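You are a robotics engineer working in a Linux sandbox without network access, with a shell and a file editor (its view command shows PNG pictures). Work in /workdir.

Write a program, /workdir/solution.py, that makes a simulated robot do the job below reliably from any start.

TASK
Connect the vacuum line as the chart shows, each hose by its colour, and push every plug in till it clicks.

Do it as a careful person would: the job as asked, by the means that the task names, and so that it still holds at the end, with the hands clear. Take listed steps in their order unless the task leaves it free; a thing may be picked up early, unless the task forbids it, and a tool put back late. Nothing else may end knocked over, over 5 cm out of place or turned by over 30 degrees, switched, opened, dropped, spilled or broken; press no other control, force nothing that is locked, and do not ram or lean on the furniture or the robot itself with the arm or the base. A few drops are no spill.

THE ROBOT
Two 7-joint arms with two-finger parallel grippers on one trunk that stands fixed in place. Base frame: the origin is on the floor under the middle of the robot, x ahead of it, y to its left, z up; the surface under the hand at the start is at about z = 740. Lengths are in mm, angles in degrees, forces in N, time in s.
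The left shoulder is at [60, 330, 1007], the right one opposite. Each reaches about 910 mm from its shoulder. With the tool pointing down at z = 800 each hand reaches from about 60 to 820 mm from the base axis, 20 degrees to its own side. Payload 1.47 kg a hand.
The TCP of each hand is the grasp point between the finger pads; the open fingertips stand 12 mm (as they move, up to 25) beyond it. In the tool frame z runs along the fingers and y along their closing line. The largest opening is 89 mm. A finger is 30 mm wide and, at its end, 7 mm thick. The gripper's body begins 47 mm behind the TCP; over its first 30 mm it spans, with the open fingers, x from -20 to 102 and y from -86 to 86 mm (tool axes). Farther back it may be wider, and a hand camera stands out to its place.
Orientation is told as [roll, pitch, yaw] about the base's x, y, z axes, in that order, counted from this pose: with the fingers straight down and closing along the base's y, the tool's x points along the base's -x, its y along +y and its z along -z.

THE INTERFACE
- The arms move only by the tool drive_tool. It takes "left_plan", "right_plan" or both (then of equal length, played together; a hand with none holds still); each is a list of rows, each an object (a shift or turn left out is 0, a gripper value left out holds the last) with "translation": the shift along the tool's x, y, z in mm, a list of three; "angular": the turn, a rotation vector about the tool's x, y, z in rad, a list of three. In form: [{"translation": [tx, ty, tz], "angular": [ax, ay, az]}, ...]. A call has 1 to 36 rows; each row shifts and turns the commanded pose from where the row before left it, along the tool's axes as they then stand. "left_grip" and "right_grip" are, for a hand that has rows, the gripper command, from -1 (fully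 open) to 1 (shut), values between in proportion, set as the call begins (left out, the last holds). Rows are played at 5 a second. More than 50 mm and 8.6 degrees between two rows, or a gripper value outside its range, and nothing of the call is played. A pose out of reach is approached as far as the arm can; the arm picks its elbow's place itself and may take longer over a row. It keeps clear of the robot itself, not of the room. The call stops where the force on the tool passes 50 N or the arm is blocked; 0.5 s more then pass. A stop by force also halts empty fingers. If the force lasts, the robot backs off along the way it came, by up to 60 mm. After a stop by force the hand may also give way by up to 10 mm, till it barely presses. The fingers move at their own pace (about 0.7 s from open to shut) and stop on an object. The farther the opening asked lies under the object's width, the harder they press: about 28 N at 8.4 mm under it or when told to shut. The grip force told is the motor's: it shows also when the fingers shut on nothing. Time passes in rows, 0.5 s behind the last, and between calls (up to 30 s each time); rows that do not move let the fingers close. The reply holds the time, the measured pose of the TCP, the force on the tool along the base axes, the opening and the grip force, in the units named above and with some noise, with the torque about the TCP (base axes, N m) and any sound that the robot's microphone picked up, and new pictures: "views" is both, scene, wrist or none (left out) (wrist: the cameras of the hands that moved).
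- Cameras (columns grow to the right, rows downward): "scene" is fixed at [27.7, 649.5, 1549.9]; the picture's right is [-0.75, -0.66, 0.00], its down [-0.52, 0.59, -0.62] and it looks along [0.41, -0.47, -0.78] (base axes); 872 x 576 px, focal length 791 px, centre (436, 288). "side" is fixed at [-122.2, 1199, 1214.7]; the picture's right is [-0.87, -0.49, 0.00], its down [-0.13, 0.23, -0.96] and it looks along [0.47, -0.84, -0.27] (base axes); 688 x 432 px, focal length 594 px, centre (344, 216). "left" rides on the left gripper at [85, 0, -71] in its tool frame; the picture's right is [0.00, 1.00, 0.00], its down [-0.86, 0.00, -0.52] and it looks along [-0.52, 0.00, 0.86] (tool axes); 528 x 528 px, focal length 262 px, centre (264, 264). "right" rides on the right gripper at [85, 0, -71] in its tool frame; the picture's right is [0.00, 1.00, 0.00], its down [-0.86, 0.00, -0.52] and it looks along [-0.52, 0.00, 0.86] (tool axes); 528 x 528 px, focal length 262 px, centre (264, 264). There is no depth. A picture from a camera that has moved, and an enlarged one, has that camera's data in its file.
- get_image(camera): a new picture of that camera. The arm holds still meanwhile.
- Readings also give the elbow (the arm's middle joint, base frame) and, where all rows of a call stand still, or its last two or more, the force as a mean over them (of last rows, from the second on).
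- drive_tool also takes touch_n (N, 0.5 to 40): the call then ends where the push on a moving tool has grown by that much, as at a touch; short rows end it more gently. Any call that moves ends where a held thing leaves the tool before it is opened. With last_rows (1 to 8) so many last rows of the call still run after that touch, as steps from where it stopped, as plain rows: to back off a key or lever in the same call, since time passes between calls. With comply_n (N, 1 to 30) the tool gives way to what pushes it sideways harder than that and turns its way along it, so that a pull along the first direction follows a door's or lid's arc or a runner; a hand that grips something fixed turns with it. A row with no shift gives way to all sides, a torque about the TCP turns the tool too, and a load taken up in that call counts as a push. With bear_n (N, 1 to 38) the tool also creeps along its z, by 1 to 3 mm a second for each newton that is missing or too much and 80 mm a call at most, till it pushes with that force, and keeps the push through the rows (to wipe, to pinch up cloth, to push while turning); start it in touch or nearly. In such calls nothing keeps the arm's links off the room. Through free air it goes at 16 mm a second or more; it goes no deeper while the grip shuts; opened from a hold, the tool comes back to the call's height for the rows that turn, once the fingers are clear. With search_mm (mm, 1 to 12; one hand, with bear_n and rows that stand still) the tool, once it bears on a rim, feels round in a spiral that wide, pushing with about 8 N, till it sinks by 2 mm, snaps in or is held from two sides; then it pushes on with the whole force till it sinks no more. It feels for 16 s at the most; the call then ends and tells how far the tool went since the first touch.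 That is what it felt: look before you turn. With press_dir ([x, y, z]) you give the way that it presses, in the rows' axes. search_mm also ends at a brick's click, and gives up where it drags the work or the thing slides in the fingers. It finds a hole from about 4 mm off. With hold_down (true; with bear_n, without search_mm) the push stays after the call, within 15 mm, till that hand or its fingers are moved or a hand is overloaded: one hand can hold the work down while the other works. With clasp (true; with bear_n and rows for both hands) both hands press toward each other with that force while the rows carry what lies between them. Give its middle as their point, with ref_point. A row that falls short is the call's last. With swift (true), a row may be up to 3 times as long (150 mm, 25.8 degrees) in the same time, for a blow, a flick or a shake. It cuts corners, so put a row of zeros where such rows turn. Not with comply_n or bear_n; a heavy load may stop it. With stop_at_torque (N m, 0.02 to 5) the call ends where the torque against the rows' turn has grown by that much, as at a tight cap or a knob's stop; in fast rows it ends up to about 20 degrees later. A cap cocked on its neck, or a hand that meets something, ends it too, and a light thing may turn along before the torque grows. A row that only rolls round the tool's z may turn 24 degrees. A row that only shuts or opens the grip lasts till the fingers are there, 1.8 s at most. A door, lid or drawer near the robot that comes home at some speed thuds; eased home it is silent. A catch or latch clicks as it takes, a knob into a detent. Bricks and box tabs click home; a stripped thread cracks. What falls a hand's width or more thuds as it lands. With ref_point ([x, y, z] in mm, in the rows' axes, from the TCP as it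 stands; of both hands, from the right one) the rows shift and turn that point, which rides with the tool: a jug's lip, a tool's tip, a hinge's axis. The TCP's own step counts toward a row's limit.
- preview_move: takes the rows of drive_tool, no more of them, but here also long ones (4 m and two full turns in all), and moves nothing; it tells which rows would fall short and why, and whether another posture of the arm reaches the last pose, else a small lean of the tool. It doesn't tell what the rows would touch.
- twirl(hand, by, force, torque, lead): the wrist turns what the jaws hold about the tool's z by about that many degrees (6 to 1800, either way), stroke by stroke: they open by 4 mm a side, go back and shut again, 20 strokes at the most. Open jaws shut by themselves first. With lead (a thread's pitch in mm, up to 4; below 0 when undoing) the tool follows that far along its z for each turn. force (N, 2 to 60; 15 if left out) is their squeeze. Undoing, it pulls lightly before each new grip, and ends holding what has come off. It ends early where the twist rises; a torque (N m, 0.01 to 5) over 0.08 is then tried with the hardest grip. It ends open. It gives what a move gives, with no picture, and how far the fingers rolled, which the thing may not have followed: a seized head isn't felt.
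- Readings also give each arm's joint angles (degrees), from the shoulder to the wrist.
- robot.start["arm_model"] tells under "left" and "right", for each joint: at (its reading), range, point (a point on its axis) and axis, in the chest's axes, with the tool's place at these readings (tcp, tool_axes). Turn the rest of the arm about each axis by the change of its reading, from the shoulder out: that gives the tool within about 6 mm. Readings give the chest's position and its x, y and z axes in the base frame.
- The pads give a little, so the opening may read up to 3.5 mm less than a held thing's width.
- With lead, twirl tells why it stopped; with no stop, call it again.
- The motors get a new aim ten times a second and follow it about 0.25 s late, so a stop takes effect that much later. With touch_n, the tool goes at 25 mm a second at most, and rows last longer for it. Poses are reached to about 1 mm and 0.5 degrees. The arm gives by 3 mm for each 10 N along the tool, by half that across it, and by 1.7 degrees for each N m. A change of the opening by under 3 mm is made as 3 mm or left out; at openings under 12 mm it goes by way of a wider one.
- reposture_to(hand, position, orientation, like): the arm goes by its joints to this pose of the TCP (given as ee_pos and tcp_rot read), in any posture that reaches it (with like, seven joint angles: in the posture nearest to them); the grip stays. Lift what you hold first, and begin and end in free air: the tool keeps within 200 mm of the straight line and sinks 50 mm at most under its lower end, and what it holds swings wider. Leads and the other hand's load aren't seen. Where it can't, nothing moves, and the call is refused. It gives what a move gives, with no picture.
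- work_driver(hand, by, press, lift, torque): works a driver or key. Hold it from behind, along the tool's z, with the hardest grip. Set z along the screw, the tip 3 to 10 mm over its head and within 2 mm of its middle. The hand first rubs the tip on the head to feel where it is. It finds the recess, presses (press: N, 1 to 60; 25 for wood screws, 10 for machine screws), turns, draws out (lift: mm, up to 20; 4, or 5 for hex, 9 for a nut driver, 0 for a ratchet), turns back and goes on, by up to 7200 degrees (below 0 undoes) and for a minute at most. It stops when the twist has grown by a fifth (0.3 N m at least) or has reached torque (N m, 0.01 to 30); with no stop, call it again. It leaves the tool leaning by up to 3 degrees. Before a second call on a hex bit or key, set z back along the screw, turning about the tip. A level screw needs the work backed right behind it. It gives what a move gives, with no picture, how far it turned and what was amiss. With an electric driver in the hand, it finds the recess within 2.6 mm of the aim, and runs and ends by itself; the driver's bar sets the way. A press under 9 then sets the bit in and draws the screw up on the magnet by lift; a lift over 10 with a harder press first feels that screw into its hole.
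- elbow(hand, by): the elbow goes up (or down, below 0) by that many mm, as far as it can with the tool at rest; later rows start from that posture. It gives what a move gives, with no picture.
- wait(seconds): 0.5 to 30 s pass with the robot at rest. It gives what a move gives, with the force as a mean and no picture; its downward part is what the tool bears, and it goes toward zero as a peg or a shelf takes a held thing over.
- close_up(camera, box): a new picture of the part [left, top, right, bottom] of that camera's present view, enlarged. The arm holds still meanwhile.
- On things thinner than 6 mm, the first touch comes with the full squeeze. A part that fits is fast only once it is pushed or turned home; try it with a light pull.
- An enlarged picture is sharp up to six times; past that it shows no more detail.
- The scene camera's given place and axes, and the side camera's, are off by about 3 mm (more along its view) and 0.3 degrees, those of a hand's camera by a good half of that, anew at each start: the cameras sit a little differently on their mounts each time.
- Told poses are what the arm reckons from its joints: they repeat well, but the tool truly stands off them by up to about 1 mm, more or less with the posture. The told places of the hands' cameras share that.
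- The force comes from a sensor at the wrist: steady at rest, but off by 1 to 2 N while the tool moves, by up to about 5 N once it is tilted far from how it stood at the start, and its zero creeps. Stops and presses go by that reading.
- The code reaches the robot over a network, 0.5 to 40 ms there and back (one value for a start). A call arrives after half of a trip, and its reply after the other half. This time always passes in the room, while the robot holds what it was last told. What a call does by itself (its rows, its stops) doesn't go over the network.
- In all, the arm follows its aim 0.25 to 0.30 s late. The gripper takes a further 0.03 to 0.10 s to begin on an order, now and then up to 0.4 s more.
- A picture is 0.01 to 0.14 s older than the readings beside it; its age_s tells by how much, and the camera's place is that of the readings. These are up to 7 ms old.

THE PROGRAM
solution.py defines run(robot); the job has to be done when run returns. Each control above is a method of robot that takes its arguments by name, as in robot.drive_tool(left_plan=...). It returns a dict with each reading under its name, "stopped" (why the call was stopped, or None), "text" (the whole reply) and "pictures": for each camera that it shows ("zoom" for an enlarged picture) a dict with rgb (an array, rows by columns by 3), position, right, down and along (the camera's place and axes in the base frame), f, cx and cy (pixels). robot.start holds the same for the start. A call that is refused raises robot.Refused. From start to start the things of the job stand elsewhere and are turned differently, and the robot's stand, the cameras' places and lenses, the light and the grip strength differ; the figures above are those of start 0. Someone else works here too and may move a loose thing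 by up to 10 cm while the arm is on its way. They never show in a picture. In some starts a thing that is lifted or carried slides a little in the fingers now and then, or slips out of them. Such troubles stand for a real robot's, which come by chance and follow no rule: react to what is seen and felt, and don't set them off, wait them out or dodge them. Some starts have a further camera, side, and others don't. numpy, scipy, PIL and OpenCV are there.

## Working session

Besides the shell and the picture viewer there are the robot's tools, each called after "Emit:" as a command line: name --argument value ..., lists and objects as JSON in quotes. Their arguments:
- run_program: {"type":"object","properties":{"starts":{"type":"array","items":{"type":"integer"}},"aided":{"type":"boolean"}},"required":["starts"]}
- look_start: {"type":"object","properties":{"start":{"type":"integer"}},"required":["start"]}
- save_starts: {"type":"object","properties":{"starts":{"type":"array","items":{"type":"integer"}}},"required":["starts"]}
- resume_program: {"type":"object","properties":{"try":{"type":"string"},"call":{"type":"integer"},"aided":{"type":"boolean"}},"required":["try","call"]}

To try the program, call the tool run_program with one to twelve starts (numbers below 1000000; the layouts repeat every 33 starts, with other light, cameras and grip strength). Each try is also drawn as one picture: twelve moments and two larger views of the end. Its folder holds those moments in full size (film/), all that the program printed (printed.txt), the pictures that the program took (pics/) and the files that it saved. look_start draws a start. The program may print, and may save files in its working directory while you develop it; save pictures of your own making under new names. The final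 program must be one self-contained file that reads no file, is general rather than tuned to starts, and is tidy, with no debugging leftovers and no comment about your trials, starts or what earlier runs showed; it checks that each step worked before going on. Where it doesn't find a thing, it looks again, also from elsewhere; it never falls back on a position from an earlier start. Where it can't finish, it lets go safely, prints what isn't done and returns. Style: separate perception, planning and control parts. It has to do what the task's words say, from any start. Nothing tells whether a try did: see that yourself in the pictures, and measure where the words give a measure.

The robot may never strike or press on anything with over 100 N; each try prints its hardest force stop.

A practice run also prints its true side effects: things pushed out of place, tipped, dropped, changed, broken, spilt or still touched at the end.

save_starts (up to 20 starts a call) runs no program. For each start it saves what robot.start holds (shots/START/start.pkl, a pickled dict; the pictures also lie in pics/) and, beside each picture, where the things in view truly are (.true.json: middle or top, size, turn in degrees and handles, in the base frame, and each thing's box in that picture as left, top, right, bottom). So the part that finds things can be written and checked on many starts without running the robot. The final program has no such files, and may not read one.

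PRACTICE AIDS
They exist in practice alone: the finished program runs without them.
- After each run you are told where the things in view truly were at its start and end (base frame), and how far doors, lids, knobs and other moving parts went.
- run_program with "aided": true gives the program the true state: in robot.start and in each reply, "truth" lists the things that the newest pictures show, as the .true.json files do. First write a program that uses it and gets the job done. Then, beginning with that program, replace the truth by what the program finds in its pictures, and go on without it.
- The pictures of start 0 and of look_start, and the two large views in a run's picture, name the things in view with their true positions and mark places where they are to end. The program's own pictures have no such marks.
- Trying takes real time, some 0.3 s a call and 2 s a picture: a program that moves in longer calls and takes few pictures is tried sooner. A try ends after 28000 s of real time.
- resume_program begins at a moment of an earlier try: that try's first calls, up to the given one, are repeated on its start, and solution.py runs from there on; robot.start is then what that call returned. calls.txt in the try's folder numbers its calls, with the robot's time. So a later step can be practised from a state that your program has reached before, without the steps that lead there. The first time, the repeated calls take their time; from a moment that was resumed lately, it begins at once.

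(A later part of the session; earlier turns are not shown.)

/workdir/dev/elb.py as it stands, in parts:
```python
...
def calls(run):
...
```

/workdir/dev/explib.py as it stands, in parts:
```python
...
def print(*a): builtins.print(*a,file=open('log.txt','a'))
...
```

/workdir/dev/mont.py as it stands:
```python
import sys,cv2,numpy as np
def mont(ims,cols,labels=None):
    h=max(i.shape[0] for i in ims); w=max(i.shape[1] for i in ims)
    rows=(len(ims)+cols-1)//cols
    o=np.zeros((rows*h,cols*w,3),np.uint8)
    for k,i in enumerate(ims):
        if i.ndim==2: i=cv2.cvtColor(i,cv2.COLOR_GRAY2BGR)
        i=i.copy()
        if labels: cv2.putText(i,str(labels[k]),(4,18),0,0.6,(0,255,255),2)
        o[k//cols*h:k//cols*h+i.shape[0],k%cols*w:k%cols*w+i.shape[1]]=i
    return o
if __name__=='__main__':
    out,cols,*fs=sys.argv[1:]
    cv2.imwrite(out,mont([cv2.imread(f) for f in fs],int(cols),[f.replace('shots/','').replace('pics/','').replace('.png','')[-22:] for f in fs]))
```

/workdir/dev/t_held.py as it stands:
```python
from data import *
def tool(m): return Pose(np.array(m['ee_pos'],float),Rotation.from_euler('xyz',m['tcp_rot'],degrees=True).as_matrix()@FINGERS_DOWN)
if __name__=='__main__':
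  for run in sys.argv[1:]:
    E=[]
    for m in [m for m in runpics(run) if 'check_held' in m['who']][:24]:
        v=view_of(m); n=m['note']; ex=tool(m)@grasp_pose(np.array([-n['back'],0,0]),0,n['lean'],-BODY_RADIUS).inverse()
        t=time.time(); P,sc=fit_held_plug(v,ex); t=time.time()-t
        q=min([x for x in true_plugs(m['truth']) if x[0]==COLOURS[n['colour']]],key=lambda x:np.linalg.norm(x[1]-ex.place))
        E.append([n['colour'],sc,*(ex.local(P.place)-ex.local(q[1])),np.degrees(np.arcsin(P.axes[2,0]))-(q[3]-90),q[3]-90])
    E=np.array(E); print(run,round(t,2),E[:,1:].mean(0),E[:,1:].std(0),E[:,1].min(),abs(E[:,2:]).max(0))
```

View /workdir/runs/025_start644665/film.png

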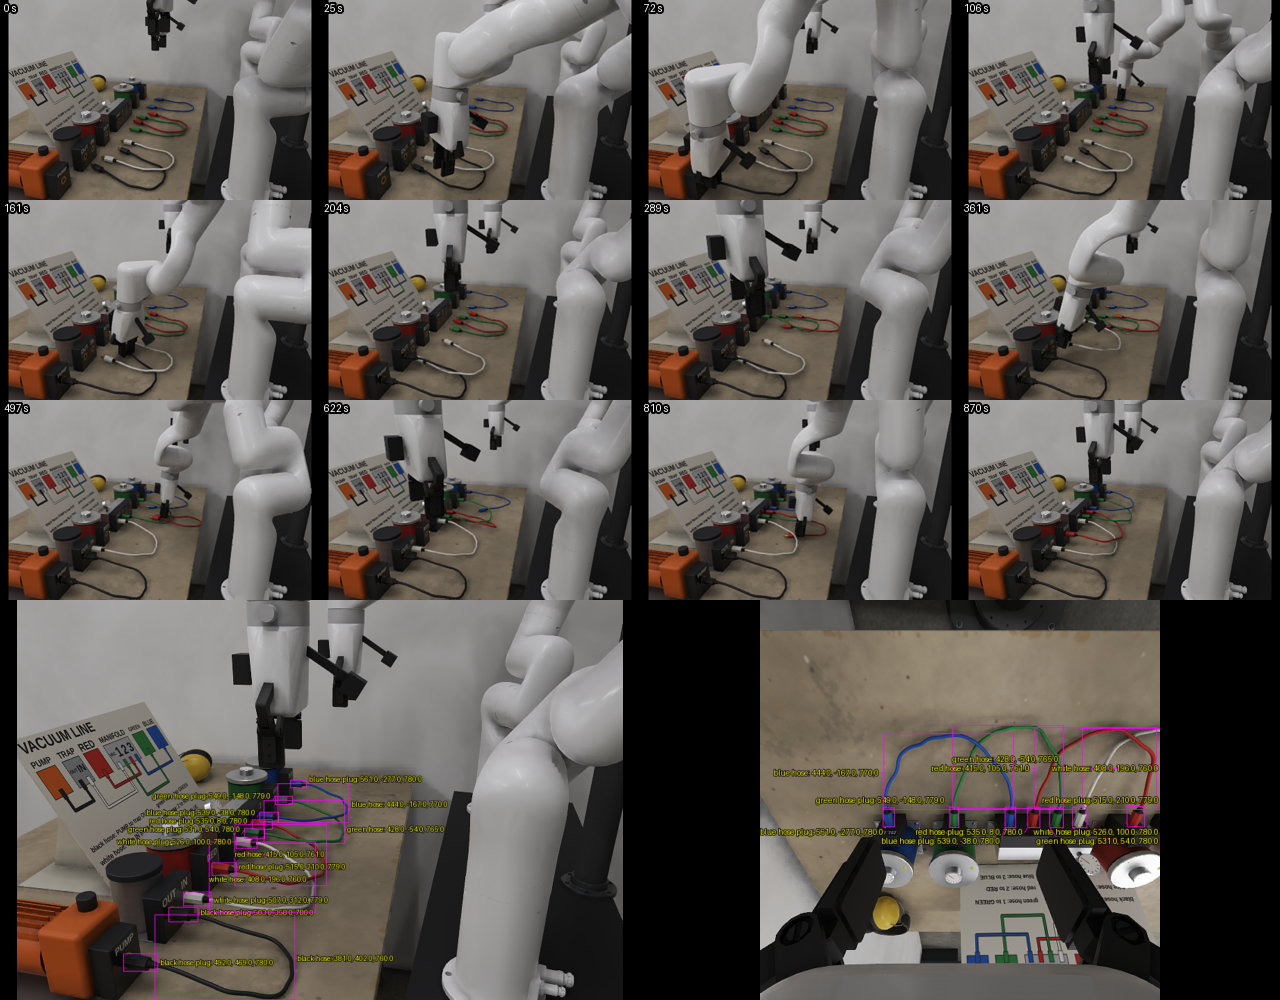

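Emit:
run_program --starts '[136418,101643,362775,655408,426565,559153,341717,807217,868502,139760,689165,754196]'

```text
start 136418: the program ran to its end; ended at 587 s after 358 calls; force stops 0; side effects: none; picture: runs/026_start136418/film.png
truly, at the start (base frame, mm): black hose middle [383.0, 150.0, 742.0]; black hose plug middle [515.0, 137.0, 744.0], turned -122.0 degrees; black hose plug middle [455.0, 37.0, 744.0], turned -121.0 degrees; white hose middle [385.0, 30.0, 739.0]; white hose plug middle [503.0, 89.0, 744.0], turned -90.0 degrees; white hose plug middle [505.0, -28.0, 744.0], turned -89.0 degrees; red hose middle [391.0, -152.0, 741.0]; red hose plug middle [502.0, -79.0, 744.0], turned -82.0 degrees; red hose plug middle [516.0, -189.0, 745.0], turned -80.0 degrees; green hose middle [378.0, -261.0, 742.0]; green hose plug middle [508.0, -256.0, 744.0], turned -115.0 degrees; green hose plug middle [466.0, -363.0, 744.0], turned -114.0 degrees; blue hose middle [313.0, -398.0, 739.0]; blue hose plug middle [444.0, -418.0, 744.0], turned -125.0 degrees; blue hose plug middle [377.0, -513.0, 744.0], turned -125.0 degrees
truly, at the end (base frame, mm): black hose middle [482.0, 186.0, 757.0]; black hose plug middle [605.0, 229.0, 775.0], turned -96.0 degrees; black hose plug middle [593.0, 117.0, 775.0], turned -96.0 degrees; white hose middle [466.0, -23.0, 760.0]; white hose plug middle [588.0, 71.0, 775.0], turned -96.0 degrees; white hose plug middle [565.0, -140.0, 775.0], turned -97.0 degrees; red hose middle [456.0, -118.0, 756.0]; red hose plug middle [577.0, -30.0, 775.0], turned -96.0 degrees; red hose plug middle [554.0, -231.0, 775.0], turned -97.0 degrees; green hose middle [438.0, -275.0, 760.0];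 green hose plug middle [559.0, -186.0, 775.0], turned -96.0 degrees; green hose plug middle [537.0, -388.0, 775.0], turned -96.0 degrees; blue hose middle [432.0, -385.0, 758.0]; blue hose plug middle [549.0, -277.0, 775.0], turned -96.0 degrees; blue hose plug middle [523.0, -517.0, 775.0], turned -97.0 degrees

start 101643: the program ran to its end; ended at 594 s after 373 calls; force stops 0; side effects: none; picture: runs/026_start101643/film.png
truly, at the start (base frame, mm): black hose middle [391.0, 245.0, 754.0]; black hose plug middle [483.0, 340.0, 758.0], turned -70.0 degrees; black hose plug middle [523.0, 232.0, 758.0], turned -70.0 degrees; white hose middle [431.0, 0.0, 754.0]; white hose plug middle [544.0, 69.0, 758.0], turned -84.0 degrees; white hose plug middle [556.0, -46.0, 758.0], turned -84.0 degrees; red hose middle [524.0, -3.0, 756.0]; red hose plug middle [660.0, 21.0, 758.0], turned -111.0 degrees; red hose plug middle [618.0, -88.0, 758.0], turned -111.0 degrees; green hose middle [532.0, -217.0, 754.0]; green hose plug middle [644.0, -153.0, 758.0], turned -88.0 degrees; green hose plug middle [657.0, -269.0, 758.0], turned -88.0 degrees; blue hose middle [498.0, -355.0, 755.0]; blue hose plug middle [564.0, -223.0, 759.0], turned -47.0 degrees; blue hose plug middle [632.0, -361.0, 758.0], turned -63.0 degrees
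truly, at the end (base frame, mm): black hose middle [504.0, 260.0, 770.0]; black hose plug middle [608.0, 338.0, 789.0], turned -79.0 degrees; black hose plug middle [630.0, 228.0, 789.0], turned -79.0 degrees; white hose middle [553.0, 57.0, 770.0]; white hose plug middle [639.0, 183.0, 789.0], turned -78.0 degrees; white hose plug middle [681.0, -26.0, 790.0], turned -79.0 degrees; red hose middle [573.0, -46.0, 775.0]; red hose plug middle [659.0, 83.0, 790.0], turned -79.0 degrees; red hose plug middle [699.0, -116.0, 790.0], turned -79.0 degrees; green hose middle [602.0, -193.0, 770.0]; green hose plug middle [690.0, -71.0, 789.0], turned -78.0 degrees; green hose plug middle [730.0, -270.0, 790.0], turned -79.0 degrees; blue hose middle [629.0, -300.0, 774.0]; blue hose plug middle [709.0, -161.0, 790.0], turned -78.0 degrees; blue hose plug middle [756.0, -397.0, 790.0], turned -79.0 degrees

start 362775: the program ran to its end; ended at 591 s after 375 calls; force stops 0; side effects: none; picture: runs/026_start362775/film.png
truly, at the start (base frame, mm): black hose middle [222.0, 234.0, 742.0]; black hose plug middle [347.0, 258.0, 742.0], turned -104.0 degrees; black hose plug middle [330.0, 164.0, 742.0], turned -98.0 degrees; white hose middle [303.0, 163.0, 738.0]; white hose plug middle [430.0, 206.0, 742.0], turned -96.0 degrees; white hose plug middle [413.0, 92.0, 742.0], turned -97.0 degrees; red hose middle [297.0, -103.0, 739.0]; red hose plug middle [427.0, -55.0, 742.0], turned -94.0 degrees; red hose plug middle [402.0, -180.0, 743.0], turned -98.0 degrees; green hose middle [383.0, -216.0, 738.0]; green hose plug middle [487.0, -139.0, 742.0], turned -81.0 degrees; green hose plug middle [514.0, -252.0, 742.0], turned -80.0 degrees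; blue hose middle [388.0, -235.0, 746.0]; blue hose plug middle [519.0, -198.0, 744.0], turned -98.0 degrees; blue hose plug middle [493.0, -309.0, 742.0], turned -97.0 degrees
truly, at the end (base frame, mm): black hose middle [394.0, 297.0, 755.0]; black hose plug middle [509.0, 358.0, 774.0], turned -88.0 degrees; black hose plug middle [513.0, 246.0, 774.0], turned -88.0 degrees; white hose middle [409.0, 89.0, 754.0]; white hose plug middle [515.0, 200.0, 773.0], turned -87.0 degrees; white hose plug middle [522.0, -13.0, 774.0], turned -88.0 degrees; red hose middle [411.0, -7.0, 757.0]; red hose plug middle [518.0, 98.0, 774.0], turned -88.0 degrees; red hose plug middle [526.0, -105.0, 773.0], turned -88.0 degrees; green hose middle [417.0, -164.0, 754.0]; green hose plug middle [524.0, -59.0, 774.0], turned -88.0 degrees; green hose plug middle [531.0, -261.0, 774.0], turned -88.0 degrees; blue hose middle [426.0, -275.0, 759.0]; blue hose plug middle [527.0, -151.0, 774.0], turned -87.0 degrees; blue hose plug middle [536.0, -391.0, 774.0], turned -89.0 degrees

start 655408: the program ran to its end; ended at 530 s after 337 calls; force stops 0; side effects: none; picture: runs/026_start655408/film.png
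truly, at the start (base frame, mm): black hose middle [398.0, 123.0, 745.0]; black hose plug middle [479.0, 226.0, 743.0], turned -65.0 degrees; black hose plug middle [535.0, 115.0, 743.0], turned -70.0 degrees; white hose middle [330.0, 115.0, 738.0]; white hose plug middle [446.0, 181.0, 742.0], turned -86.0 degrees; white hose plug middle [452.0, 67.0, 742.0], turned -85.0 degrees; red hose middle [354.0, -33.0, 738.0]; red hose plug middle [474.0, 24.0, 742.0], turned -91.0 degrees; red hose plug middle [473.0, -92.0, 742.0], turned -91.0 degrees; green hose middle [340.0, -167.0, 740.0]; green hose plug middle [469.0, -122.0, 742.0], turned -94.0 degrees; green hose plug middle [449.0, -236.0, 743.0], turned -95.0 degrees; blue hose middle [390.0, -185.0, 738.0]; blue hose plug middle [521.0, -208.0, 742.0], turned -124.0 degrees; blue hose plug middle [453.0, -301.0, 742.0], turned -127.0 degrees
truly, at the end (base frame, mm): black hose middle [488.0, 280.0, 755.0]; black hose plug middle [608.0, 327.0, 774.0], turned -94.0 degrees; black hose plug middle [601.0, 216.0, 774.0], turned -94.0 degrees; white hose middle [481.0, 71.0, 758.0]; white hose plug middle [598.0, 170.0, 774.0], turned -93.0 degrees; white hose plug middle [584.0, -43.0, 774.0], turned -94.0 degrees; red hose middle [474.0, -25.0, 754.0]; red hose plug middle [591.0, 68.0, 774.0], turned -93.0 degrees; red hose plug middle [578.0, -135.0, 774.0], turned -94.0 degrees; green hose middle [463.0, -183.0, 758.0]; green hose plug middle [581.0, -89.0, 774.0], turned -94.0 degrees; green hose plug middle [567.0, -291.0, 774.0], turned -94.0 degrees; blue hose middle [462.0, -294.0, 756.0]; blue hose plug middle [575.0, -181.0, 774.0], turned -93.0 degrees; blue hose plug middle [559.0, -421.0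, 774.0], turned -95.0 degrees

start 426565: the program ran to its end; ended at 545 s after 346 calls; force stops 0; side effects: none; picture: runs/026_start426565/film.png
truly, at the start (base frame, mm): black hose middle [245.0, 376.0, 751.0]; black hose plug middle [358.0, 445.0, 756.0], turned -84.0 degrees; black hose plug middle [370.0, 330.0, 756.0], turned -84.0 degrees; white hose middle [268.0, 194.0, 751.0]; white hose plug middle [374.0, 274.0, 756.0], turned -79.0 degrees; white hose plug middle [396.0, 160.0, 756.0], turned -79.0 degrees; red hose middle [346.0, 43.0, 751.0]; red hose plug middle [459.0, 113.0, 756.0], turned -84.0 degrees; red hose plug middle [471.0, -2.0, 756.0], turned -84.0 degrees; green hose middle [265.0, -65.0, 752.0]; green hose plug middle [327.0, 50.0, 756.0], turned -55.0 degrees; green hose plug middle [397.0, -43.0, 756.0], turned -56.0 degrees; blue hose middle [248.0, -129.0, 754.0]; blue hose plug middle [374.0, -124.0, 756.0], turned -117.0 degrees; blue hose plug middle [336.0, -237.0, 756.0], turned -118.0 degrees
truly, at the end (base frame, mm): black hose middle [365.0, 380.0, 769.0]; black hose plug middle [478.0, 443.0, 787.0], turned -86.0 degrees; black hose plug middle [485.0, 332.0, 787.0], turned -86.0 degrees; white hose middle [386.0, 172.0, 767.0]; white hose plug middle [488.0, 286.0, 787.0], turned -86.0 degrees; white hose plug middle [501.0, 73.0, 787.0], turned -86.0 degrees; red hose middle [390.0, 76.0, 769.0]; red hose plug middle [494.0, 184.0, 787.0], turned -86.0 degrees; red hose plug middle [507.0, -19.0, 787.0], turned -87.0 degrees; green hose middle [399.0, -81.0, 772.0]; green hose plug middle [504.0, 27.0, 787.0], turned -86.0 degrees; green hose plug middle [517.0, -175.0,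 787.0], turned -87.0 degrees; blue hose middle [412.0, -192.0, 770.0]; blue hose plug middle [510.0, -65.0, 787.0], turned -86.0 degrees; blue hose plug middle [525.0, -305.0, 787.0], turned -87.0 degrees

start 559153: the program ran to its end; ended at 541 s after 330 calls; force stops 0; side effects: none; picture: runs/026_start559153/film.png
truly, at the start (base frame, mm): black hose middle [339.0, 289.0, 735.0]; black hose plug middle [438.0, 377.0, 739.0], turned -74.0 degrees; black hose plug middle [470.0, 265.0, 739.0], turned -74.0 degrees; white hose middle [291.0, 75.0, 736.0]; white hose plug middle [381.0, 179.0, 739.0], turned -62.0 degrees; white hose plug middle [410.0, 85.0, 740.0], turned -55.0 degrees; red hose middle [326.0, -25.0, 737.0]; red hose plug middle [451.0, -12.0, 739.0], turned -110.0 degrees; red hose plug middle [431.0, -102.0, 739.0], turned -102.0 degrees; green hose middle [336.0, -222.0, 735.0]; green hose plug middle [459.0, -172.0, 739.0], turned -94.0 degrees; green hose plug middle [451.0, -288.0, 739.0], turned -94.0 degrees; blue hose middle [322.0, -454.0, 735.0]; blue hose plug middle [420.0, -365.0, 739.0], turned -74.0 degrees; blue hose plug middle [452.0, -476.0, 739.0], turned -74.0 degrees; hose chart middle [808.0, -130.0, 863.0], turned -84.0 degrees
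truly, at the end (base frame, mm): black hose middle [383.0, 260.0, 752.0]; black hose plug middle [500.0, 317.0, 771.0], turned -89.0 degrees; black hose plug middle [501.0, 205.0, 771.0], turned -89.0 degrees; white hose middle [393.0, 51.0, 751.0]; white hose plug middle [502.0, 158.0, 771.0], turned -89.0 degrees; white hose plug middle [504.0, -54.0, 771.0], turned -90.0 degrees; red hose middle [392.0, -46.0, 755.0]; red hose plug middle [503.0, 56.0, 771.0], turned -89.0 degrees; red hose plug middle [505.0, -146.0, 771.0], turned -89.0 degrees; green hose middle [395.0, -203.0, 751.0]; green hose plug middle [505.0, -101.0, 771.0], turned -89.0 degrees; green hose plug middle [507.0, -303.0, 771.0], turned -90.0 degrees; blue hose middle [401.0, -313.0, 755.0]; blue hose plug middle [506.0, -192.0, 771.0], turned -89.0 degrees; blue hose plug middle [508.0, -433.0, 771.0], turned -90.0 degrees

start 341717: the program ran to its end; ended at 626 s after 391 calls; force stops 0; side effects: none; picture: runs/026_start341717/film.png
truly, at the start (base frame, mm): black hose middle [351.0, 357.0, 748.0]; black hose plug middle [482.0, 380.0, 750.0], turned -105.0 degrees; black hose plug middle [448.0, 264.0, 751.0], turned -109.0 degrees; white hose middle [361.0, 255.0, 747.0]; white hose plug middle [469.0, 331.0, 750.0], turned -81.0 degrees; white hose plug middle [487.0, 226.0, 751.0], turned -75.0 degrees; red hose middle [374.0, 156.0, 748.0]; red hose plug middle [508.0, 165.0, 750.0], turned -112.0 degrees; red hose plug middle [462.0, 58.0, 750.0], turned -112.0 degrees; green hose middle [401.0, -48.0, 746.0]; green hose plug middle [535.0, -6.0, 750.0], turned -97.0 degrees; green hose plug middle [497.0, -144.0, 750.0], turned -108.0 degrees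; blue hose middle [406.0, -199.0, 746.0]; blue hose plug middle [529.0, -184.0, 750.0], turned -112.0 degrees; blue hose plug middle [510.0, -289.0, 750.0], turned -107.0 degrees
truly, at the end (base frame, mm): black hose middle [417.0, 406.0, 763.0]; black hose plug middle [529.0, 472.0, 782.0], turned -85.0 degrees; black hose plug middle [539.0, 361.0, 782.0], turned -85.0 degrees; white hose middle [444.0, 199.0, 763.0]; white hose plug middle [543.0, 315.0, 782.0], turned -84.0 degrees; white hose plug middle [563.0, 103.0, 782.0], turned -85.0 degrees; red hose middle [451.0, 102.0, 766.0]; red hose plug middle [553.0, 213.0, 782.0], turned -85.0 degrees; red hose plug middle [571.0, 11.0, 782.0], turned -85.0 degrees; green hose middle [466.0, -54.0, 762.0]; green hose plug middle [567.0, 57.0, 782.0], turned -84.0 degrees; green hose plug middle [585.0, -145.0, 782.0], turned -85.0 degrees; blue hose middle [481.0, -164.0, 767.0]; blue hose plug middle [575.0, -35.0, 782.0], turned -84.0 degrees; blue hose plug middle [597.0, -274.0, 782.0], turned -85.0 degrees

start 807217: the program ran to its end; ended at 568 s after 370 calls; force stops 0; side effects: none; picture: runs/026_start807217/film.png
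truly, at the start (base frame, mm): black hose middle [257.0, 321.0, 737.0]; black hose plug middle [304.0, 445.0, 741.0], turned -47.0 degrees; black hose plug middle [384.0, 361.0, 741.0], turned -47.0 degrees; white hose middle [329.0, 215.0, 737.0]; white hose plug middle [433.0, 295.0, 741.0], turned -78.0 degrees; white hose plug middle [458.0, 182.0, 741.0], turned -80.0 degrees; red hose middle [317.0, 83.0, 737.0]; red hose plug middle [441.0, 134.0, 741.0], turned -92.0 degrees; red hose plug middle [431.0, 18.0, 741.0], turned -95.0 degrees; green hose middle [322.0, -84.0, 739.0]; green hose plug middle [450.0, -50.0, 741.0], turned -102.0 degrees; green hose plug middle [427.0, -171.0, 742.0], turned -105.0 degrees; blue hose middle [391.0, -192.0, 737.0]; blue hose plug middle [507.0, -131.0, 741.0], turned -90.0 degrees; blue hose plug middle [512.0, -247.0, 741.0], turned -88.0 degrees
truly, at the end (base frame, mm): black hose middle [372.0, 383.0, 754.0]; black hose plug middle [485.0, 447.0, 773.0], turned -86.0 degrees; black hose plug middle [494.0, 335.0, 772.0], turned -85.0 degrees; white hose middle [395.0, 174.0, 756.0]; white hose plug middle [497.0, 289.0, 772.0], turned -85.0 degrees; white hose plug middle [514.0, 77.0, 773.0], turned -86.0 degrees; red hose middle [403.0, 78.0, 753.0]; red hose plug middle [505.0, 187.0, 773.0], turned -85.0 degrees; red hose plug middle [521.0, -15.0, 773.0], turned -86.0 degrees; green hose middle [414.0, -79.0, 757.0]; green hose plug middle [517.0, 31.0, 773.0], turned -85.0 degrees; green hose plug middle [533.0, -171.0, 772.0], turned -86.0 degrees; blue hose middle [429.0, -189.0, 755.0]; blue hose plug middle [525.0, -61.0, 773.0], turned -86.0 degrees; blue hose plug middle [543.0, -301.0, 773.0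], turned -86.0 degrees

start 868502: the program ran to its end; ended at 528 s after 331 calls; force stops 0; side effects: none; picture: runs/026_start868502/film.png
truly, at the start (base frame, mm): black hose middle [271.0, 285.0, 749.0]; black hose plug middle [403.0, 272.0, 754.0], turned -122.0 degrees; black hose plug middle [342.0, 173.0, 754.0], turned -122.0 degrees; white hose middle [258.0, -72.0, 751.0]; white hose plug middle [358.0, 9.0, 754.0], turned -78.0 degrees; white hose plug middle [389.0, -92.0, 754.0], turned -75.0 degrees; red hose middle [339.0, -94.0, 749.0]; red hose plug middle [466.0, -44.0, 754.0], turned -94.0 degrees; red hose plug middle [449.0, -161.0, 754.0], turned -92.0 degrees; green hose middle [273.0, -260.0, 749.0]; green hose plug middle [379.0, -181.0, 754.0], turned -79.0 degrees; green hose plug middle [401.0, -295.0, 754.0], turned -79.0 degrees; blue hose middle [354.0, -406.0, 749.0]; blue hose plug middle [473.0, -348.0, 754.0], turned -90.0 degrees; blue hose plug middle [473.0, -464.0, 754.0], turned -90.0 degrees; hose chart middle [831.0, -158.0, 878.0], turned -92.0 degrees
truly, at the end (base frame, mm): black hose middle [387.0, 230.0, 766.0]; black hose plug middle [505.0, 285.0, 785.0], turned -90.0 degrees; black hose plug middle [505.0, 173.0, 785.0], turned -90.0 degrees; white hose middle [395.0, 20.0, 769.0]; white hose plug middle [505.0, 127.0, 785.0], turned -90.0 degrees; white hose plug middle [505.0, -86.0, 785.0], turned -90.0 degrees; red hose middle [395.0, -76.0, 765.0]; red hose plug middle [505.0, 25.0, 785.0], turned -90.0 degrees; red hose plug middle [506.0, -178.0, 785.0], turned -90.0 degrees; green hose middle [395.0, -233.0, 768.0]; green hose plug middle [505.0, -132.0, 785.0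], turned -90.0 degrees; green hose plug middle [506.0, -335.0, 785.0], turned -90.0 degrees; blue hose middle [400.0, -344.0, 772.0]; blue hose plug middle [506.0, -224.0, 785.0], turned -90.0 degrees; blue hose plug middle [506.0, -464.0, 785.0], turned -90.0 degrees

start 139760: the program ran to its end; ended at 847 s after 604 calls; force stops 0; side effects: none; picture: runs/026_start139760/film.png
truly, at the start (base frame, mm): black hose middle [294.0, 205.0, 740.0]; black hose plug middle [411.0, 267.0, 745.0], turned -88.0 degrees; black hose plug middle [415.0, 151.0, 745.0], turned -88.0 degrees; white hose middle [297.0, 24.0, 742.0]; white hose plug middle [402.0, 93.0, 745.0], turned -85.0 degrees; white hose plug middle [428.0, -14.0, 745.0], turned -83.0 degrees; red hose middle [309.0, 15.0, 742.0]; red hose plug middle [443.0, 29.0, 745.0], turned -106.0 degrees; red hose plug middle [398.0, -84.0, 745.0], turned -113.0 degrees; green hose middle [323.0, -205.0, 740.0]; green hose plug middle [434.0, -141.0, 745.0], turned -83.0 degrees; green hose plug middle [442.0, -213.0, 745.0], turned -67.0 degrees; blue hose middle [370.0, -336.0, 740.0]; blue hose plug middle [503.0, -340.0, 745.0], turned -115.0 degrees; blue hose plug middle [449.0, -442.0, 745.0], turned -118.0 degrees
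truly, at the end (base frame, mm): black hose middle [399.0, 292.0, 757.0]; black hose plug middle [514.0, 355.0, 776.0], turned -87.0 degrees; black hose plug middle [520.0, 243.0, 776.0], turned -87.0 degrees; white hose middle [419.0, 84.0, 756.0]; white hose plug middle [522.0, 196.0, 776.0], turned -86.0 degrees; white hose plug middle [534.0, -16.0, 776.0], turned -87.0 degrees; red hose middle [422.0, -12.0, 760.0]; red hose plug middle [528.0, 95.0, 776.0], turned -87.0 degrees; red hose plug middle [539.0, -108.0, 776.0], turned -87.0 degrees; green hose middle [432.0, -169.0, 756.0]; green hose plug middle [536.0, -62.0, 776.0], turned -87.0 degrees; green hose plug middle [548.0, -264.0, 776.0], turned -87.0 degrees; blue hose middle [442.0, -280.0, 761.0]; blue hose plug middle [541.0, -154.0, 776.0], turned -87.0 degrees; blue hose plug middle [555.0, -394.0, 776.0], turned -87.0 degrees

start 689165: the program ran to its end; ended at 574 s after 366 calls; force stops 0; side effects: none; picture: runs/026_start689165/film.png
truly, at the start (base frame, mm): black hose middle [224.0, 339.0, 751.0]; black hose plug middle [351.0, 379.0, 756.0], turned -99.0 degrees; black hose plug middle [333.0, 264.0, 756.0], turned -99.0 degrees; white hose middle [295.0, -24.0, 754.0]; white hose plug middle [340.0, 102.0, 756.0], turned -44.0 degrees; white hose plug middle [420.0, 17.0, 756.0], turned -47.0 degrees; red hose middle [409.0, 63.0, 755.0]; red hose plug middle [530.0, 120.0, 756.0], turned -93.0 degrees; red hose plug middle [523.0, 3.0, 756.0], turned -91.0 degrees; green hose middle [360.0, -115.0, 753.0]; green hose plug middle [481.0, -77.0, 756.0], turned -99.0 degrees; green hose plug middle [477.0, -181.0, 756.0], turned -97.0 degrees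; blue hose middle [442.0, -265.0, 751.0]; blue hose plug middle [574.0, -246.0, 756.0], turned -108.0 degrees; blue hose plug middle [538.0, -356.0, 756.0], turned -108.0 degrees
truly, at the end (base frame, mm): black hose middle [399.0, 331.0, 768.0]; black hose plug middle [507.0, 404.0, 787.0], turned -82.0 degrees; black hose plug middle [523.0, 293.0, 787.0], turned -82.0 degrees; white hose middle [435.0, 127.0, 772.0]; white hose plug middle [529.0, 247.0, 787.0], turned -82.0 degrees; white hose plug middle [559.0, 37.0, 787.0], turned -82.0 degrees; red hose middle [447.0, 36.0, 773.0]; red hose plug middle [543.0, 146.0, 787.0], turned -81.0 degrees; red hose plug middle [571.0, -54.0, 787.0], turned -83.0 degrees; green hose middle [470.0, -125.0, 767.0]; green hose plug middle [565.0, -9.0, 787.0], turned -82.0 degrees; green hose plug middle [593.0, -210.0, 787.0], turned -83.0 degrees; blue hose middle [490.0, -234.0, 773.0]; blue hose plug middle [578.0, -100.0, 787.0], turned -82.0 degrees; blue hose plug middle [611.0, -339.0, 787.0], turned -82.0 degrees

start 754196: the program ran to its end; ended at 543 s after 350 calls; force stops 0; side effects: none; picture: runs/026_start754196/film.png
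truly, at the start (base frame, mm): black hose middle [495.0, 360.0, 745.0]; black hose plug middle [624.0, 390.0, 749.0], turned -103.0 degrees; black hose plug middle [598.0, 276.0, 749.0], turned -103.0 degrees; white hose middle [417.0, 155.0, 745.0]; white hose plug middle [545.0, 191.0, 749.0], turned -100.0 degrees; white hose plug middle [524.0, 77.0, 749.0], turned -100.0 degrees; red hose middle [481.0, 79.0, 747.0]; red hose plug middle [612.0, 89.0, 749.0], turned -112.0 degrees; red hose plug middle [571.0, -19.0, 749.0], turned -112.0 degrees; green hose middle [400.0, -152.0, 745.0]; green hose plug middle [532.0, -139.0, 749.0], turned -110.0 degrees; green hose plug middle [492.0, -248.0, 749.0], turned -110.0 degrees; blue hose middle [403.0, -306.0, 745.0]; blue hose plug middle [534.0, -325.0, 749.0], turned -124.0 degrees; blue hose plug middle [469.0, -421.0, 749.0], turned -124.0 degrees
truly, at the end (base frame, mm): black hose middle [552.0, 284.0, 762.0]; black hose plug middle [674.0, 329.0, 781.0], turned -95.0 degrees; black hose plug middle [664.0, 217.0, 781.0], turned -96.0 degrees; white hose middle [541.0, 76.0, 761.0]; white hose plug middle [659.0, 171.0, 781.0], turned -95.0 degrees; white hose plug middle [640.0, -41.0, 781.0], turned -96.0 degrees; red hose middle [530.0, -21.0, 765.0]; red hose plug middle [650.0, 70.0, 781.0], turned -95.0 degrees; red hose plug middle [631.0, -132.0, 781.0], turned -96.0 degrees; green hose middle [516.0, -177.0, 761.0]; green hose plug middle [635.0, -87.0, 781.0], turned -95.0 degrees; green hose plug middle [617.0, -288.0, 781.0], turned -96.0 degrees; blue hose middle [510.0, -289.0, 767.0]; blue hose plug middle [627.0, -178.0, 781.0], turned -95.0 degrees; blue hose plug middle [605.0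, -418.0, 781.0], turned -95.0 degrees
```

```bash
cd /workdir; wc -c runs/026_*/printed.txt | tail -1; python3 - <<'EOF'
import re
for r in ("026_start139760","025_start644665"):
    L=[l.split() for l in open(f"runs/{r}/calls.txt")]
    s=""
    for l in L:
        c={"get_image":"I","close_up":"z","reposture_to":"R","drive_tool":"."}.get(l[3],"?")
        if c=="I" and not s.endswith("I"): s+=f"\n{l[0]}:"
        s+=c
    print(r,s)
EOF
```

```text
0 total
026_start139760 
1:IIRR
5:Izz
8:IzzRR
13:IzRR
17:IIRR......RR
29:IIRz....z....z..............R
58:IIRz....z....z...............R
88:IIRz....z....z..............R
117:IIRRz....z....z..............RR
148:IIRz....z....z..............R
177:IIRRz....z....z................RR
210:IIRz....z....z............R
237:IIRRz....z....z..............RR
268:IIRRz....z....z............RR
297:IIRRz....z....z............RRzzzzzzzzzzRRzRRzRRz...z...........z...z...........z...z...........z...z.z.z.............RRzzzzzzzzzzRRzRRzRRz...z...........z...z...........z...z...........z...z.z.z.............RRzzzzzzzzzzRRzRRzRz...z...........z...z...........z...z...........z...z.z.z.............RRzzzzzzzzzz
025_start644665 
1:IIRR
5:Izz
8:IzzRR
13:IzRR
17:IIR......R
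27:IIRz....z....z................R
58:IIRz....z....z............R
85:IIRz....z....z...............R
115:IIRRzRR.........RR
133:IIRRz....z....z..............RR
164:IIRRz....z....z...............RR
196:IIRz....z....z.....z...z............R
233:IIRRzRzRR.........RR
253:IIRz....z....z...............R
283:IIRRzzzzRRz.....z....z...............RR
322:IIRRz......RRz
336:IIRRzzzzRRzzzzRRzR.........RR
365:IIRRzzzzRRzzzzRRzRRz
385:IIRRzzzzRRzzzzRRz.....z....z.............RR
428:IIRRzzzzRRzzzzRRzRRz
448:IIRRzzzzRRzRRz
462:IIRRzzzzRRzzzzRRzRR.........RR
492:IIRRzRRzRR.........RR
513:IIRRz.....z....z.............z...z............RRzzzzzzzzzz
```

View /workdir/runs/026_start139760/film.png

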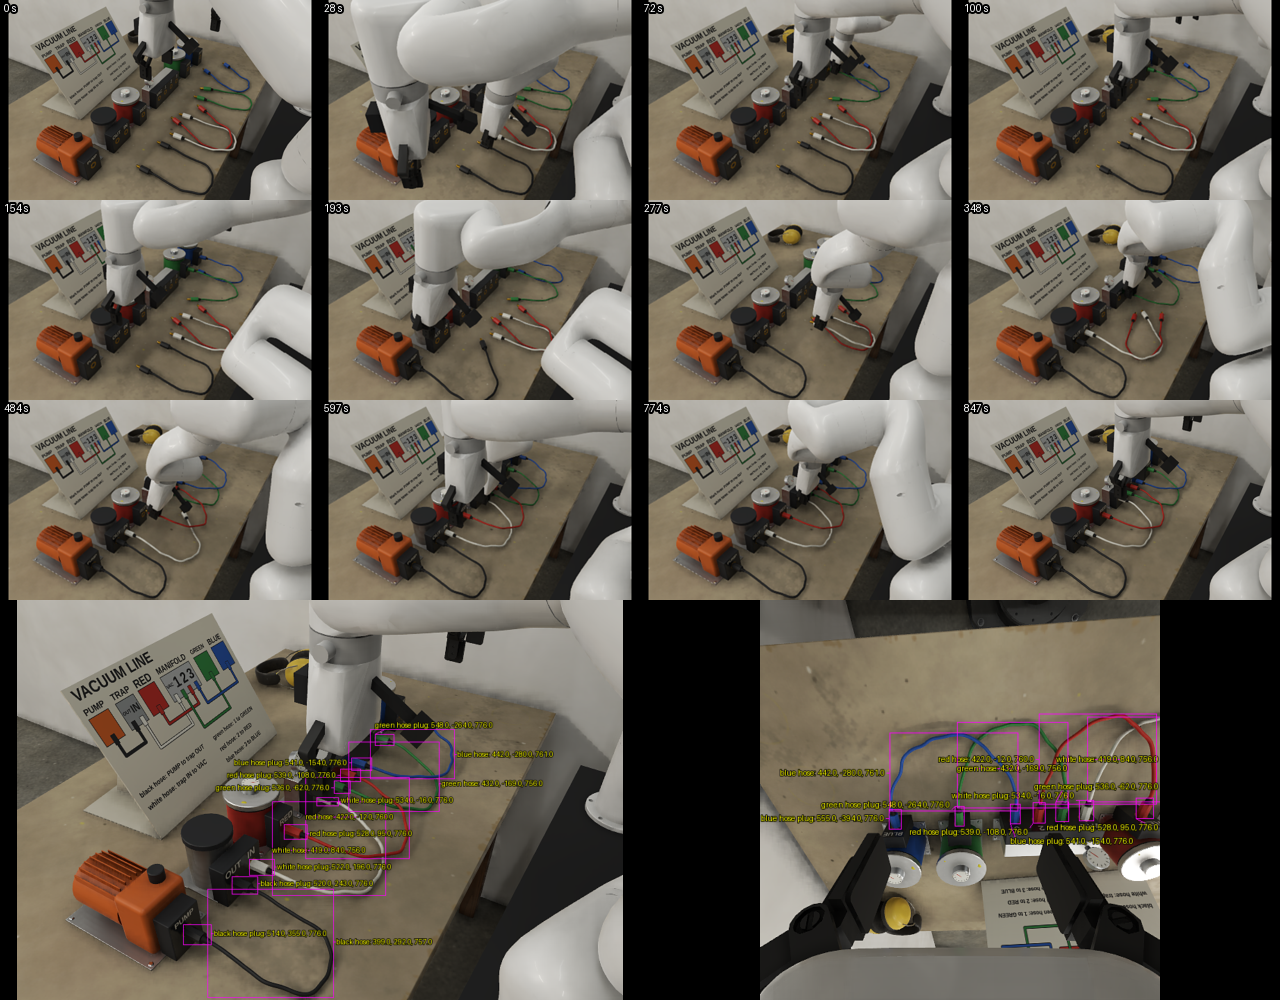

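```bash
cd /workdir && ls runs/026_start139760/pics | tr '\n' ' ' | cut -c1-3000; echo; cat dev/t_insp.py; cat dev/data.py; cat dev/pv.py; cat dev/hooks.py; cat dev/hooks2.py
```

```text
000_left.json 000_left.png 000_right.json 000_right.png 000_scene.json 000_scene.png 000_side.json 000_side.png 001_left.json 001_left.png 002_right.json 002_right.png 005_left.json 005_left.png 006_zoom.json 006_zoom.png 007_zoom.json 007_zoom.png 008_right.json 008_right.png 009_zoom.json 009_zoom.png 010_zoom.json 010_zoom.png 014_left.json 014_left.png 015_zoom.json 015_zoom.png 018_left.json 018_left.png 019_right.json 019_right.png 034_left.json 034_left.png 035_right.json 035_right.png 038_zoom.json 038_zoom.png 044_zoom.json 044_zoom.png 051_zoom.json 051_zoom.png 071_left.json 071_left.png 072_right.json 072_right.png 075_zoom.json 075_zoom.png 081_zoom.json 081_zoom.png 087_zoom.json 087_zoom.png 107_left.json 107_left.png 108_right.json 108_right.png 111_zoom.json 111_zoom.png 117_zoom.json 117_zoom.png 123_zoom.json 123_zoom.png 141_left.json 141_left.png 142_right.json 142_right.png 146_zoom.json 146_zoom.png 152_zoom.json 152_zoom.png 158_zoom.json 158_zoom.png 176_left.json 176_left.png 177_right.json 177_right.png 180_zoom.json 180_zoom.png 185_zoom.json 185_zoom.png 191_zoom.json 191_zoom.png 208_left.json 208_left.png 209_right.json 209_right.png 213_zoom.json 213_zoom.png 218_zoom.json 218_zoom.png 224_zoom.json 224_zoom.png 244_left.json 244_left.png 245_right.json 245_right.png 247_zoom.json 247_zoom.png 253_zoom.json 253_zoom.png 258_zoom.json 258_zoom.png 273_left.json 273_left.png 274_right.json 274_right.png 278_zoom.json 278_zoom.png 283_zoom.json 283_zoom.png 289_zoom.json 289_zoom.png 307_left.json 307_left.png 308_right.json 308_right.png 311_zoom.json 311_zoom.png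 316_zoom.json 316_zoom.png 322_zoom.json 322_zoom.png 337_left.json 337_left.png 338_right.json 338_right.png 342_zoom.json 342_zoom.png 347_zoom.json 347_zoom.png 352_zoom.json 352_zoom.png 368_zoom.json 368_zoom.png 369_zoom.json 369_zoom.png 370_zoom.json 370_zoom.png 371_zoom.json 371_zoom.png 372_zoom.json 372_zoom.png 373_zoom.json 373_zoom.png 374_zoom.json 374_zoom.png 375_zoom.json 375_zoom.png 376_zoom.json 376_zoom.png 377_zoom.json 377_zoom.png 380_zoom.json 380_zoom.png 383_zoom.json 383_zoom.png 387_zoom.json 387_zoom.png 391_zoom.json 391_zoom.png 403_zoom.json 403_zoom.png 407_zoom.json 407_zoom.png 420_zoom.json 420_zoom.png 424_zoom.json 424_zoom.png 436_zoom.json 436_zoom.png 440_zoom.json 440_zoom.png 442_zoom.json 442_zoom.png 445_zoom.json 445_zoom.png 461_zoom.json 461_zoom.png 462_zoom.json 462_zoom.png 463_zoom.json 463_zoom.png 464_zoom.json 464_zoom.png 465_zoom.json 465_zoom.png 466_zoom.json 466_zoom.png 467_zoom.json 467_zoom.png 468_zoom.json 468_zoom.png 469_zoom.json 469_zoom.png 470_zoom.json 470_zoom.png 473_zoom.json 473_zoom.png 476_zoom.json 476_zoom.png 480_zoom.json 480_zoom.png 484_zoom.json 484_zoom.png 496_zoom.json 496_zoom.png 500_zoom.json 500_zoom.png 513_zoom.json 513_zoom.png 517_zoom.json 517_zoom.png 529_zoom.json 529_zoom.png 533_zoom.json 533_zoom.png 535_zoom.json 535_zoom.png 537_zoom.json 537_zoom.png 

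from t_held import *
def ring_shown(view, seat, yaw):
    spots = patch((-14, 14), (-14, 14), 0.5)
    values = sample(amber(view.rgb), view.project(seat + spots @ frame(yaw)[:, 1:].T))
    return (values > (np.percentile(values, 97)+np.percentile(values,20)) / 2).sum() * 0.25 / (np.pi * RING_OUTER ** 2)
for d in sorted(glob.glob('/workdir/runs/'+sys.argv[1]+'*')):
    run=os.path.basename(d); M=[m for m in runpics(run) if 'inspect' in m['who'] and 'box' in m['kw']]
    S,yaw,top,depth=M[-1]['note']['bench']; A=frame(yaw); E=[]
    for m,(k,seat) in zip(M,M[-1]['note']['seated'].items()):
        v=view_of(m); P,sc=fit_plug_pose(v,Pose(seat-5*heading(yaw),A),(9,4,0,0),(30,10,1,1))
        E.append([ring_shown(v,seat,yaw),sc,*((P.place-seat)@A)[:2]])
    E=np.array(E); print(run[4:],E.min(0),E.max(0))
from lib import *
def runpics(run):
    M=pickle.load(open(f'/workdir/runs/{run}/meta.pkl','rb')); F=[f for f in pics(run) if not os.path.basename(f).startswith('000_')]
    F.sort(key=lambda f:int(os.path.basename(f).split('_')[0]))
    for m,f in zip(M,F): m['file']=f
    return M
def view_of(m): return View(load(m['file']),m['note'].get('off_'+m['kw']['camera'],np.zeros(3)))
def true_plugs(truth):
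    out=[]
    for t in truth or []:
        if 'plug' in t['name']:
            y=wrap(t['yaw']+90); y=y if abs(y)<100 else wrap(y+180)
            out.append((t['name'].split()[0],np.array(t['centre'])+12*heading(y),y,t['tilt']))
    return out
from data import *
# pv.py size cols run:n,n,n run:n ...  (n = my call number; nearest picture at or after it)
size=int(sys.argv[1]); cols=int(sys.argv[2]); ims=[];L=[]
for a in sys.argv[3:]:
    run,ns=a.split(':'); M=runpics(run)
    for n in ns.split(','):
        m=next(m for m in M if m['n']>=int(n)); ims.append(cv2.resize(cv2.imread(m['file']),(size,size),interpolation=cv2.INTER_AREA)); L.append(run[9:]+':'+str(m['n']))
cv2.imwrite('../view/m.png',mont(ims,cols,L))
# ---------------- development hooks (not part of the final program)
import pickle as _pickle, time as _time, inspect as _inspect
np.set_printoptions(precision=1, suppress=True, linewidth=220)
_T0=_time.time(); META=[]; NCALL=[0]
def log(*a): print(*a, file=open('log.txt','a'))
_call=Link.call
def _logged(self, control, **kw):
    who='/'.join(f.function for f in _inspect.stack(0)[1:7][::-1] if f.function not in ('play','move','look','look_at','zoom','look_closely','grip','_w','<listcomp>','<genexpr>','<dictcomp>'))[-40:]
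    try: r=_call(self, control, **kw)
    except self.robot.Refused as e:
        log('   REFUSED',who.split('/')[-2],kw.get('hand'),np.round(kw.get('position',0)),np.round(kw.get('like',0)),str(e)[:300]); raise
    NCALL[0]+=1
    R=self.readings
    if control in('get_image','close_up'):
        h=kw['camera']
        META.append(dict(n=NCALL[0],who=who,kw=kw,truth=r.get('truth'),time=R['time'],note=dict(NOTE),**{k:R.get(f'{h}_{k}') for k in('ee_pos','tcp_rot','gripper_width')}))
        _pickle.dump(META,open('meta.pkl','wb'))
        log(f'   #{NCALL[0]} pic{len(META)-1}',h,who)
    else:
        h=kw.get('hand') or ('left' if 'left_plan' in kw else 'right')
        ex=[l[:150] for l in r['text'].split('\n') if not l.startswith(('left_','right_','chest','time','left joints','right joints'))]
        log(f'   #{NCALL[0]} t={R["time"]}',control[:3],h[0],who.split('/')[-1],np.array(R[h+'_ee_pos']),np.array(R[h+'_tcp_rot']),'F',np.array(R[h+'_wrist_force']),'w',R[h+'_gripper_width'],R[h+'_finger_force'],'q',np.round(R[h+'_joint angles']).astype(int),'e',np.round(R[h+'_elbow']).astype(int),*ex)
    return r
Link.call=_logged
NOTE={}
# step-level logging
def _tp(truth):
    out=[]
    for t in truth or []:
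        if 'plug' in t['name']:
            y=wrap(t['yaw']+90); y=y if abs(y)<100 else wrap(y+180)
            out.append((COLOURS.index(t['name'].split()[0]),np.array(t['centre'])+12*heading(y),y,t['tilt']))
    return out
def _near(link,c,p):
    l=[x for x in _tp(link.readings.get('truth')) if x[0]==c]
    return min(l,key=lambda x:np.linalg.norm(x[1]-p)) if l else None
def _wrap(cls,name,after=None,before=None):
    f=getattr(cls,name)
    def _w(*a,**k):
        if before: before(*a,**k)
        try: r=f(*a,**k)
        except Setback as e:
            if name in('connect','press_again'): log('SETBACK',e)
            raise
        if after: after(r,*a,**k)
        return r
    setattr(cls,name,_w)
def _bench(r,j,*a):
    b=j.bench; NOTE['bench']=(b.rings.copy(),b.yaw,b.top,b.depth)
    for h,x in j.arms.items(): NOTE['off_'+h]=x.camera_offset
    t=_tp(j.link.robot.start.get('truth'))
    log('BENCH',b.pose.place,round(b.yaw,1),b.depth,'true top',t and np.median([x[1][2] for x in t])-8.3,[x.camera_offset for x in j.arms.values()])
_wrap(Job,'survey',_bench); _wrap(Job,'measure_bench',_bench)
_wrap(Job,'read_wiring',lambda r,j:log('WIRING',j.wiring==(0,0,1,3,1,2,3,4,2,4),'pics',sum('read_wiring' in m['who'] for m in META)))
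def _seats(j): NOTE.update(seated={k:j.bench.rings[k].copy() for k in j.seated})
_wrap(Job,'find_loose_plugs',lambda r,j:log('LOOSE',len(r),'of',10-len(j.seated),'min score',round(min([p.score for p in r],default=0),2)),_seats)
def _st(j,s):
    NOTE.update(colour=s.plug.colour,socket=s.socket,step=NOTE.get('step',-1)+1,plug=(s.plug.place,s.plug.yaw)); log(f'STEP {NOTE["step"]} #{NCALL[0]}',COLOURS[s.plug.colour],s.plug.place.round(),round(s.plug.yaw),'->',s.socket,'ASIDE'*s.aside)
_wrap(Job,'connect',lambda r,j,s:_seats(j),_st)
_wrap(Job,'press_again',None,lambda j,s:(NOTE.update(colour=j.wiring[s],socket=s),log(f'STEP x #{NCALL[0]} again{s}')))
_wrap(Job,'hover',lambda r,*a:log('ROUTE',r[0].arm.hand,r[1]))
def _ld(r,j,arm,plug):
    p=j.bench.point(r.plug.place); q=_near(j.link,plug.colour,p); h=r.push_hold()
    log('SEEN',round(r.plug.score,2),q and ((p-q[1])@frame(q[2]),round(r.plug.yaw+j.bench.yaw-q[2]),q[3]),'hold',h and (h.back,round(float(h.room),1),h.leans[0]))
_wrap(Job,'look_down',_ld)
_wrap(Access,'best_pull',lambda r,*a:log('PULL',r and (r[0].back,r[0].place.round(),round(r[0].yaw),round(float(r[0].room),1),r[1].round())))
_wrap(Access,'tight_hold',lambda r,a,w:log('TIGHT',r and (r.back,((r.landing.place-r.place)@frame(r.yaw)[:2,:2]).round(),round(float(r.room),1),r.leans[0],a.way_out(r))))
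_wrap(Worker,'choose_roll',lambda r,w,*a:w.roll and log('ROLL',w.roll))
_FS=[0]
_fpp=fit_plug_pose
def fit_plug_pose(*a,**k):
    r=_fpp(*a,**k); _FS[0]=r[1]; return r
def _ch(r,w):
    arm=w.arm; ex=Pose(*NOTE['held']); q=_near(arm.link,NOTE['colour'],arm.pose.place); P=arm.pose@w.held
    pitch=np.degrees(np.arcsin(P.axes[2,0])); d=ex.local(w.held.place)
    e=q and np.r_[-P.local(q[1]),pitch-q[3]+90]
    odd=_FS[0]<0.45 or abs(d).max()>3.5 or abs(pitch)>6 or (q and abs(e).max()>4.5)
    log('HELD' if odd else '   held',round(_FS[0],2),d,round(pitch),'err',e)
_wrap(Worker,'look_between_fingers',_ch,lambda w:NOTE.update(held=(w.held.place,w.held.axes)))
_fr=find_ring
def find_ring(v,g,y):
    r=_fr(v,g,y); log('RING none' if r is None else f'   ring {(r-g)@frame(y)}'); return r
_wrap(Worker,'press_home',lambda r,w,s,c:log('PUSH',r,((w.arm.pose@w.held).place-w.bench.rings[s])@frame(w.bench.yaw)))
_wrap(Worker,'grip_in_socket',None,lambda w,s,gap,lean:log('REGRIP',round(gap,1)))
_wrap(Job,'gap_at',lambda r,j,arm,s:log('INSPECT' if (s in j.seated)!=(r is not None and r<3.5) else '   gap',s,r and round(r,1),round(_FS[0],2)))
_jr=Job.run
def _jrun(j):
    try: _jr(j)
    except Exception:
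        import traceback; log(traceback.format_exc()); raise
Job.run=_jrun
_run=run
def run(robot):
    try: _run(robot)
    except Exception:
        import traceback; log(traceback.format_exc()); print(traceback.format_exc()[-600:])
    import resource; log('END real',round(_time.time()-_T0),'MB',resource.getrusage(0).ru_maxrss//1000)
```

```bash
cd /workdir/dev && cat common.py lib.py; python3 - <<'EOF'
from lib import *
d='/workdir/runs/026_start139760/pics/'
ns=[371,372,373,374,380,383,387,391,403,440,442,445]
ims=[cv2.resize(cv2.imread(f'{d}{n}_zoom.png'),(400,400),interpolation=cv2.INTER_AREA) for n in ns]
cv2.imwrite('../view/m.png',mont(ims,4,[str(n) for n in ns]))
EOF
```

```text
import json,pickle,glob,os,sys,numpy as np,cv2
sys.path.insert(0,'/workdir'); sys.path.insert(0,'/workdir/dev')
from mont import mont
np.set_printoptions(precision=2,suppress=True,linewidth=170)
def load(png):
    c=json.load(open(png[:-4]+'.json'))
    for k in ('position','right','down','along'): c[k]=np.array(c[k],float)
    c['rgb']=cv2.imread(png)[...,::-1].copy()
    return c
def proj(c,P):
    d=np.asarray(P,float)-c['position']; z=d@c['along']
    return np.stack([c['cx']+c['f']*(d@c['right'])/z-.5,c['cy']+c['f']*(d@c['down'])/z-.5],-1)
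def ray(c,uv):
    uv=np.asarray(uv,float)
    d=c['along']+((uv[...,:1]+.5-c['cx'])*c['right']+(uv[...,1:]+.5-c['cy'])*c['down'])/c['f']
    return d/np.linalg.norm(d,axis=-1,keepdims=True)
def tri(obs):
    A=np.zeros((3,3));b=np.zeros(3)
    for o,d in obs:
        M=np.eye(3)-np.outer(d,d);A+=M;b+=M@o
    p=np.linalg.solve(A,b)
    return p,[np.linalg.norm(np.cross(p-o,d)) for o,d in obs]
from common import *
import time
exec(''.join(open(f).read() for f in sorted(glob.glob('/workdir/src/[0-9]*.py'))),globals())
def pics(run): return sorted(glob.glob(f'/workdir/runs/{run}/pics/*.png'))
```

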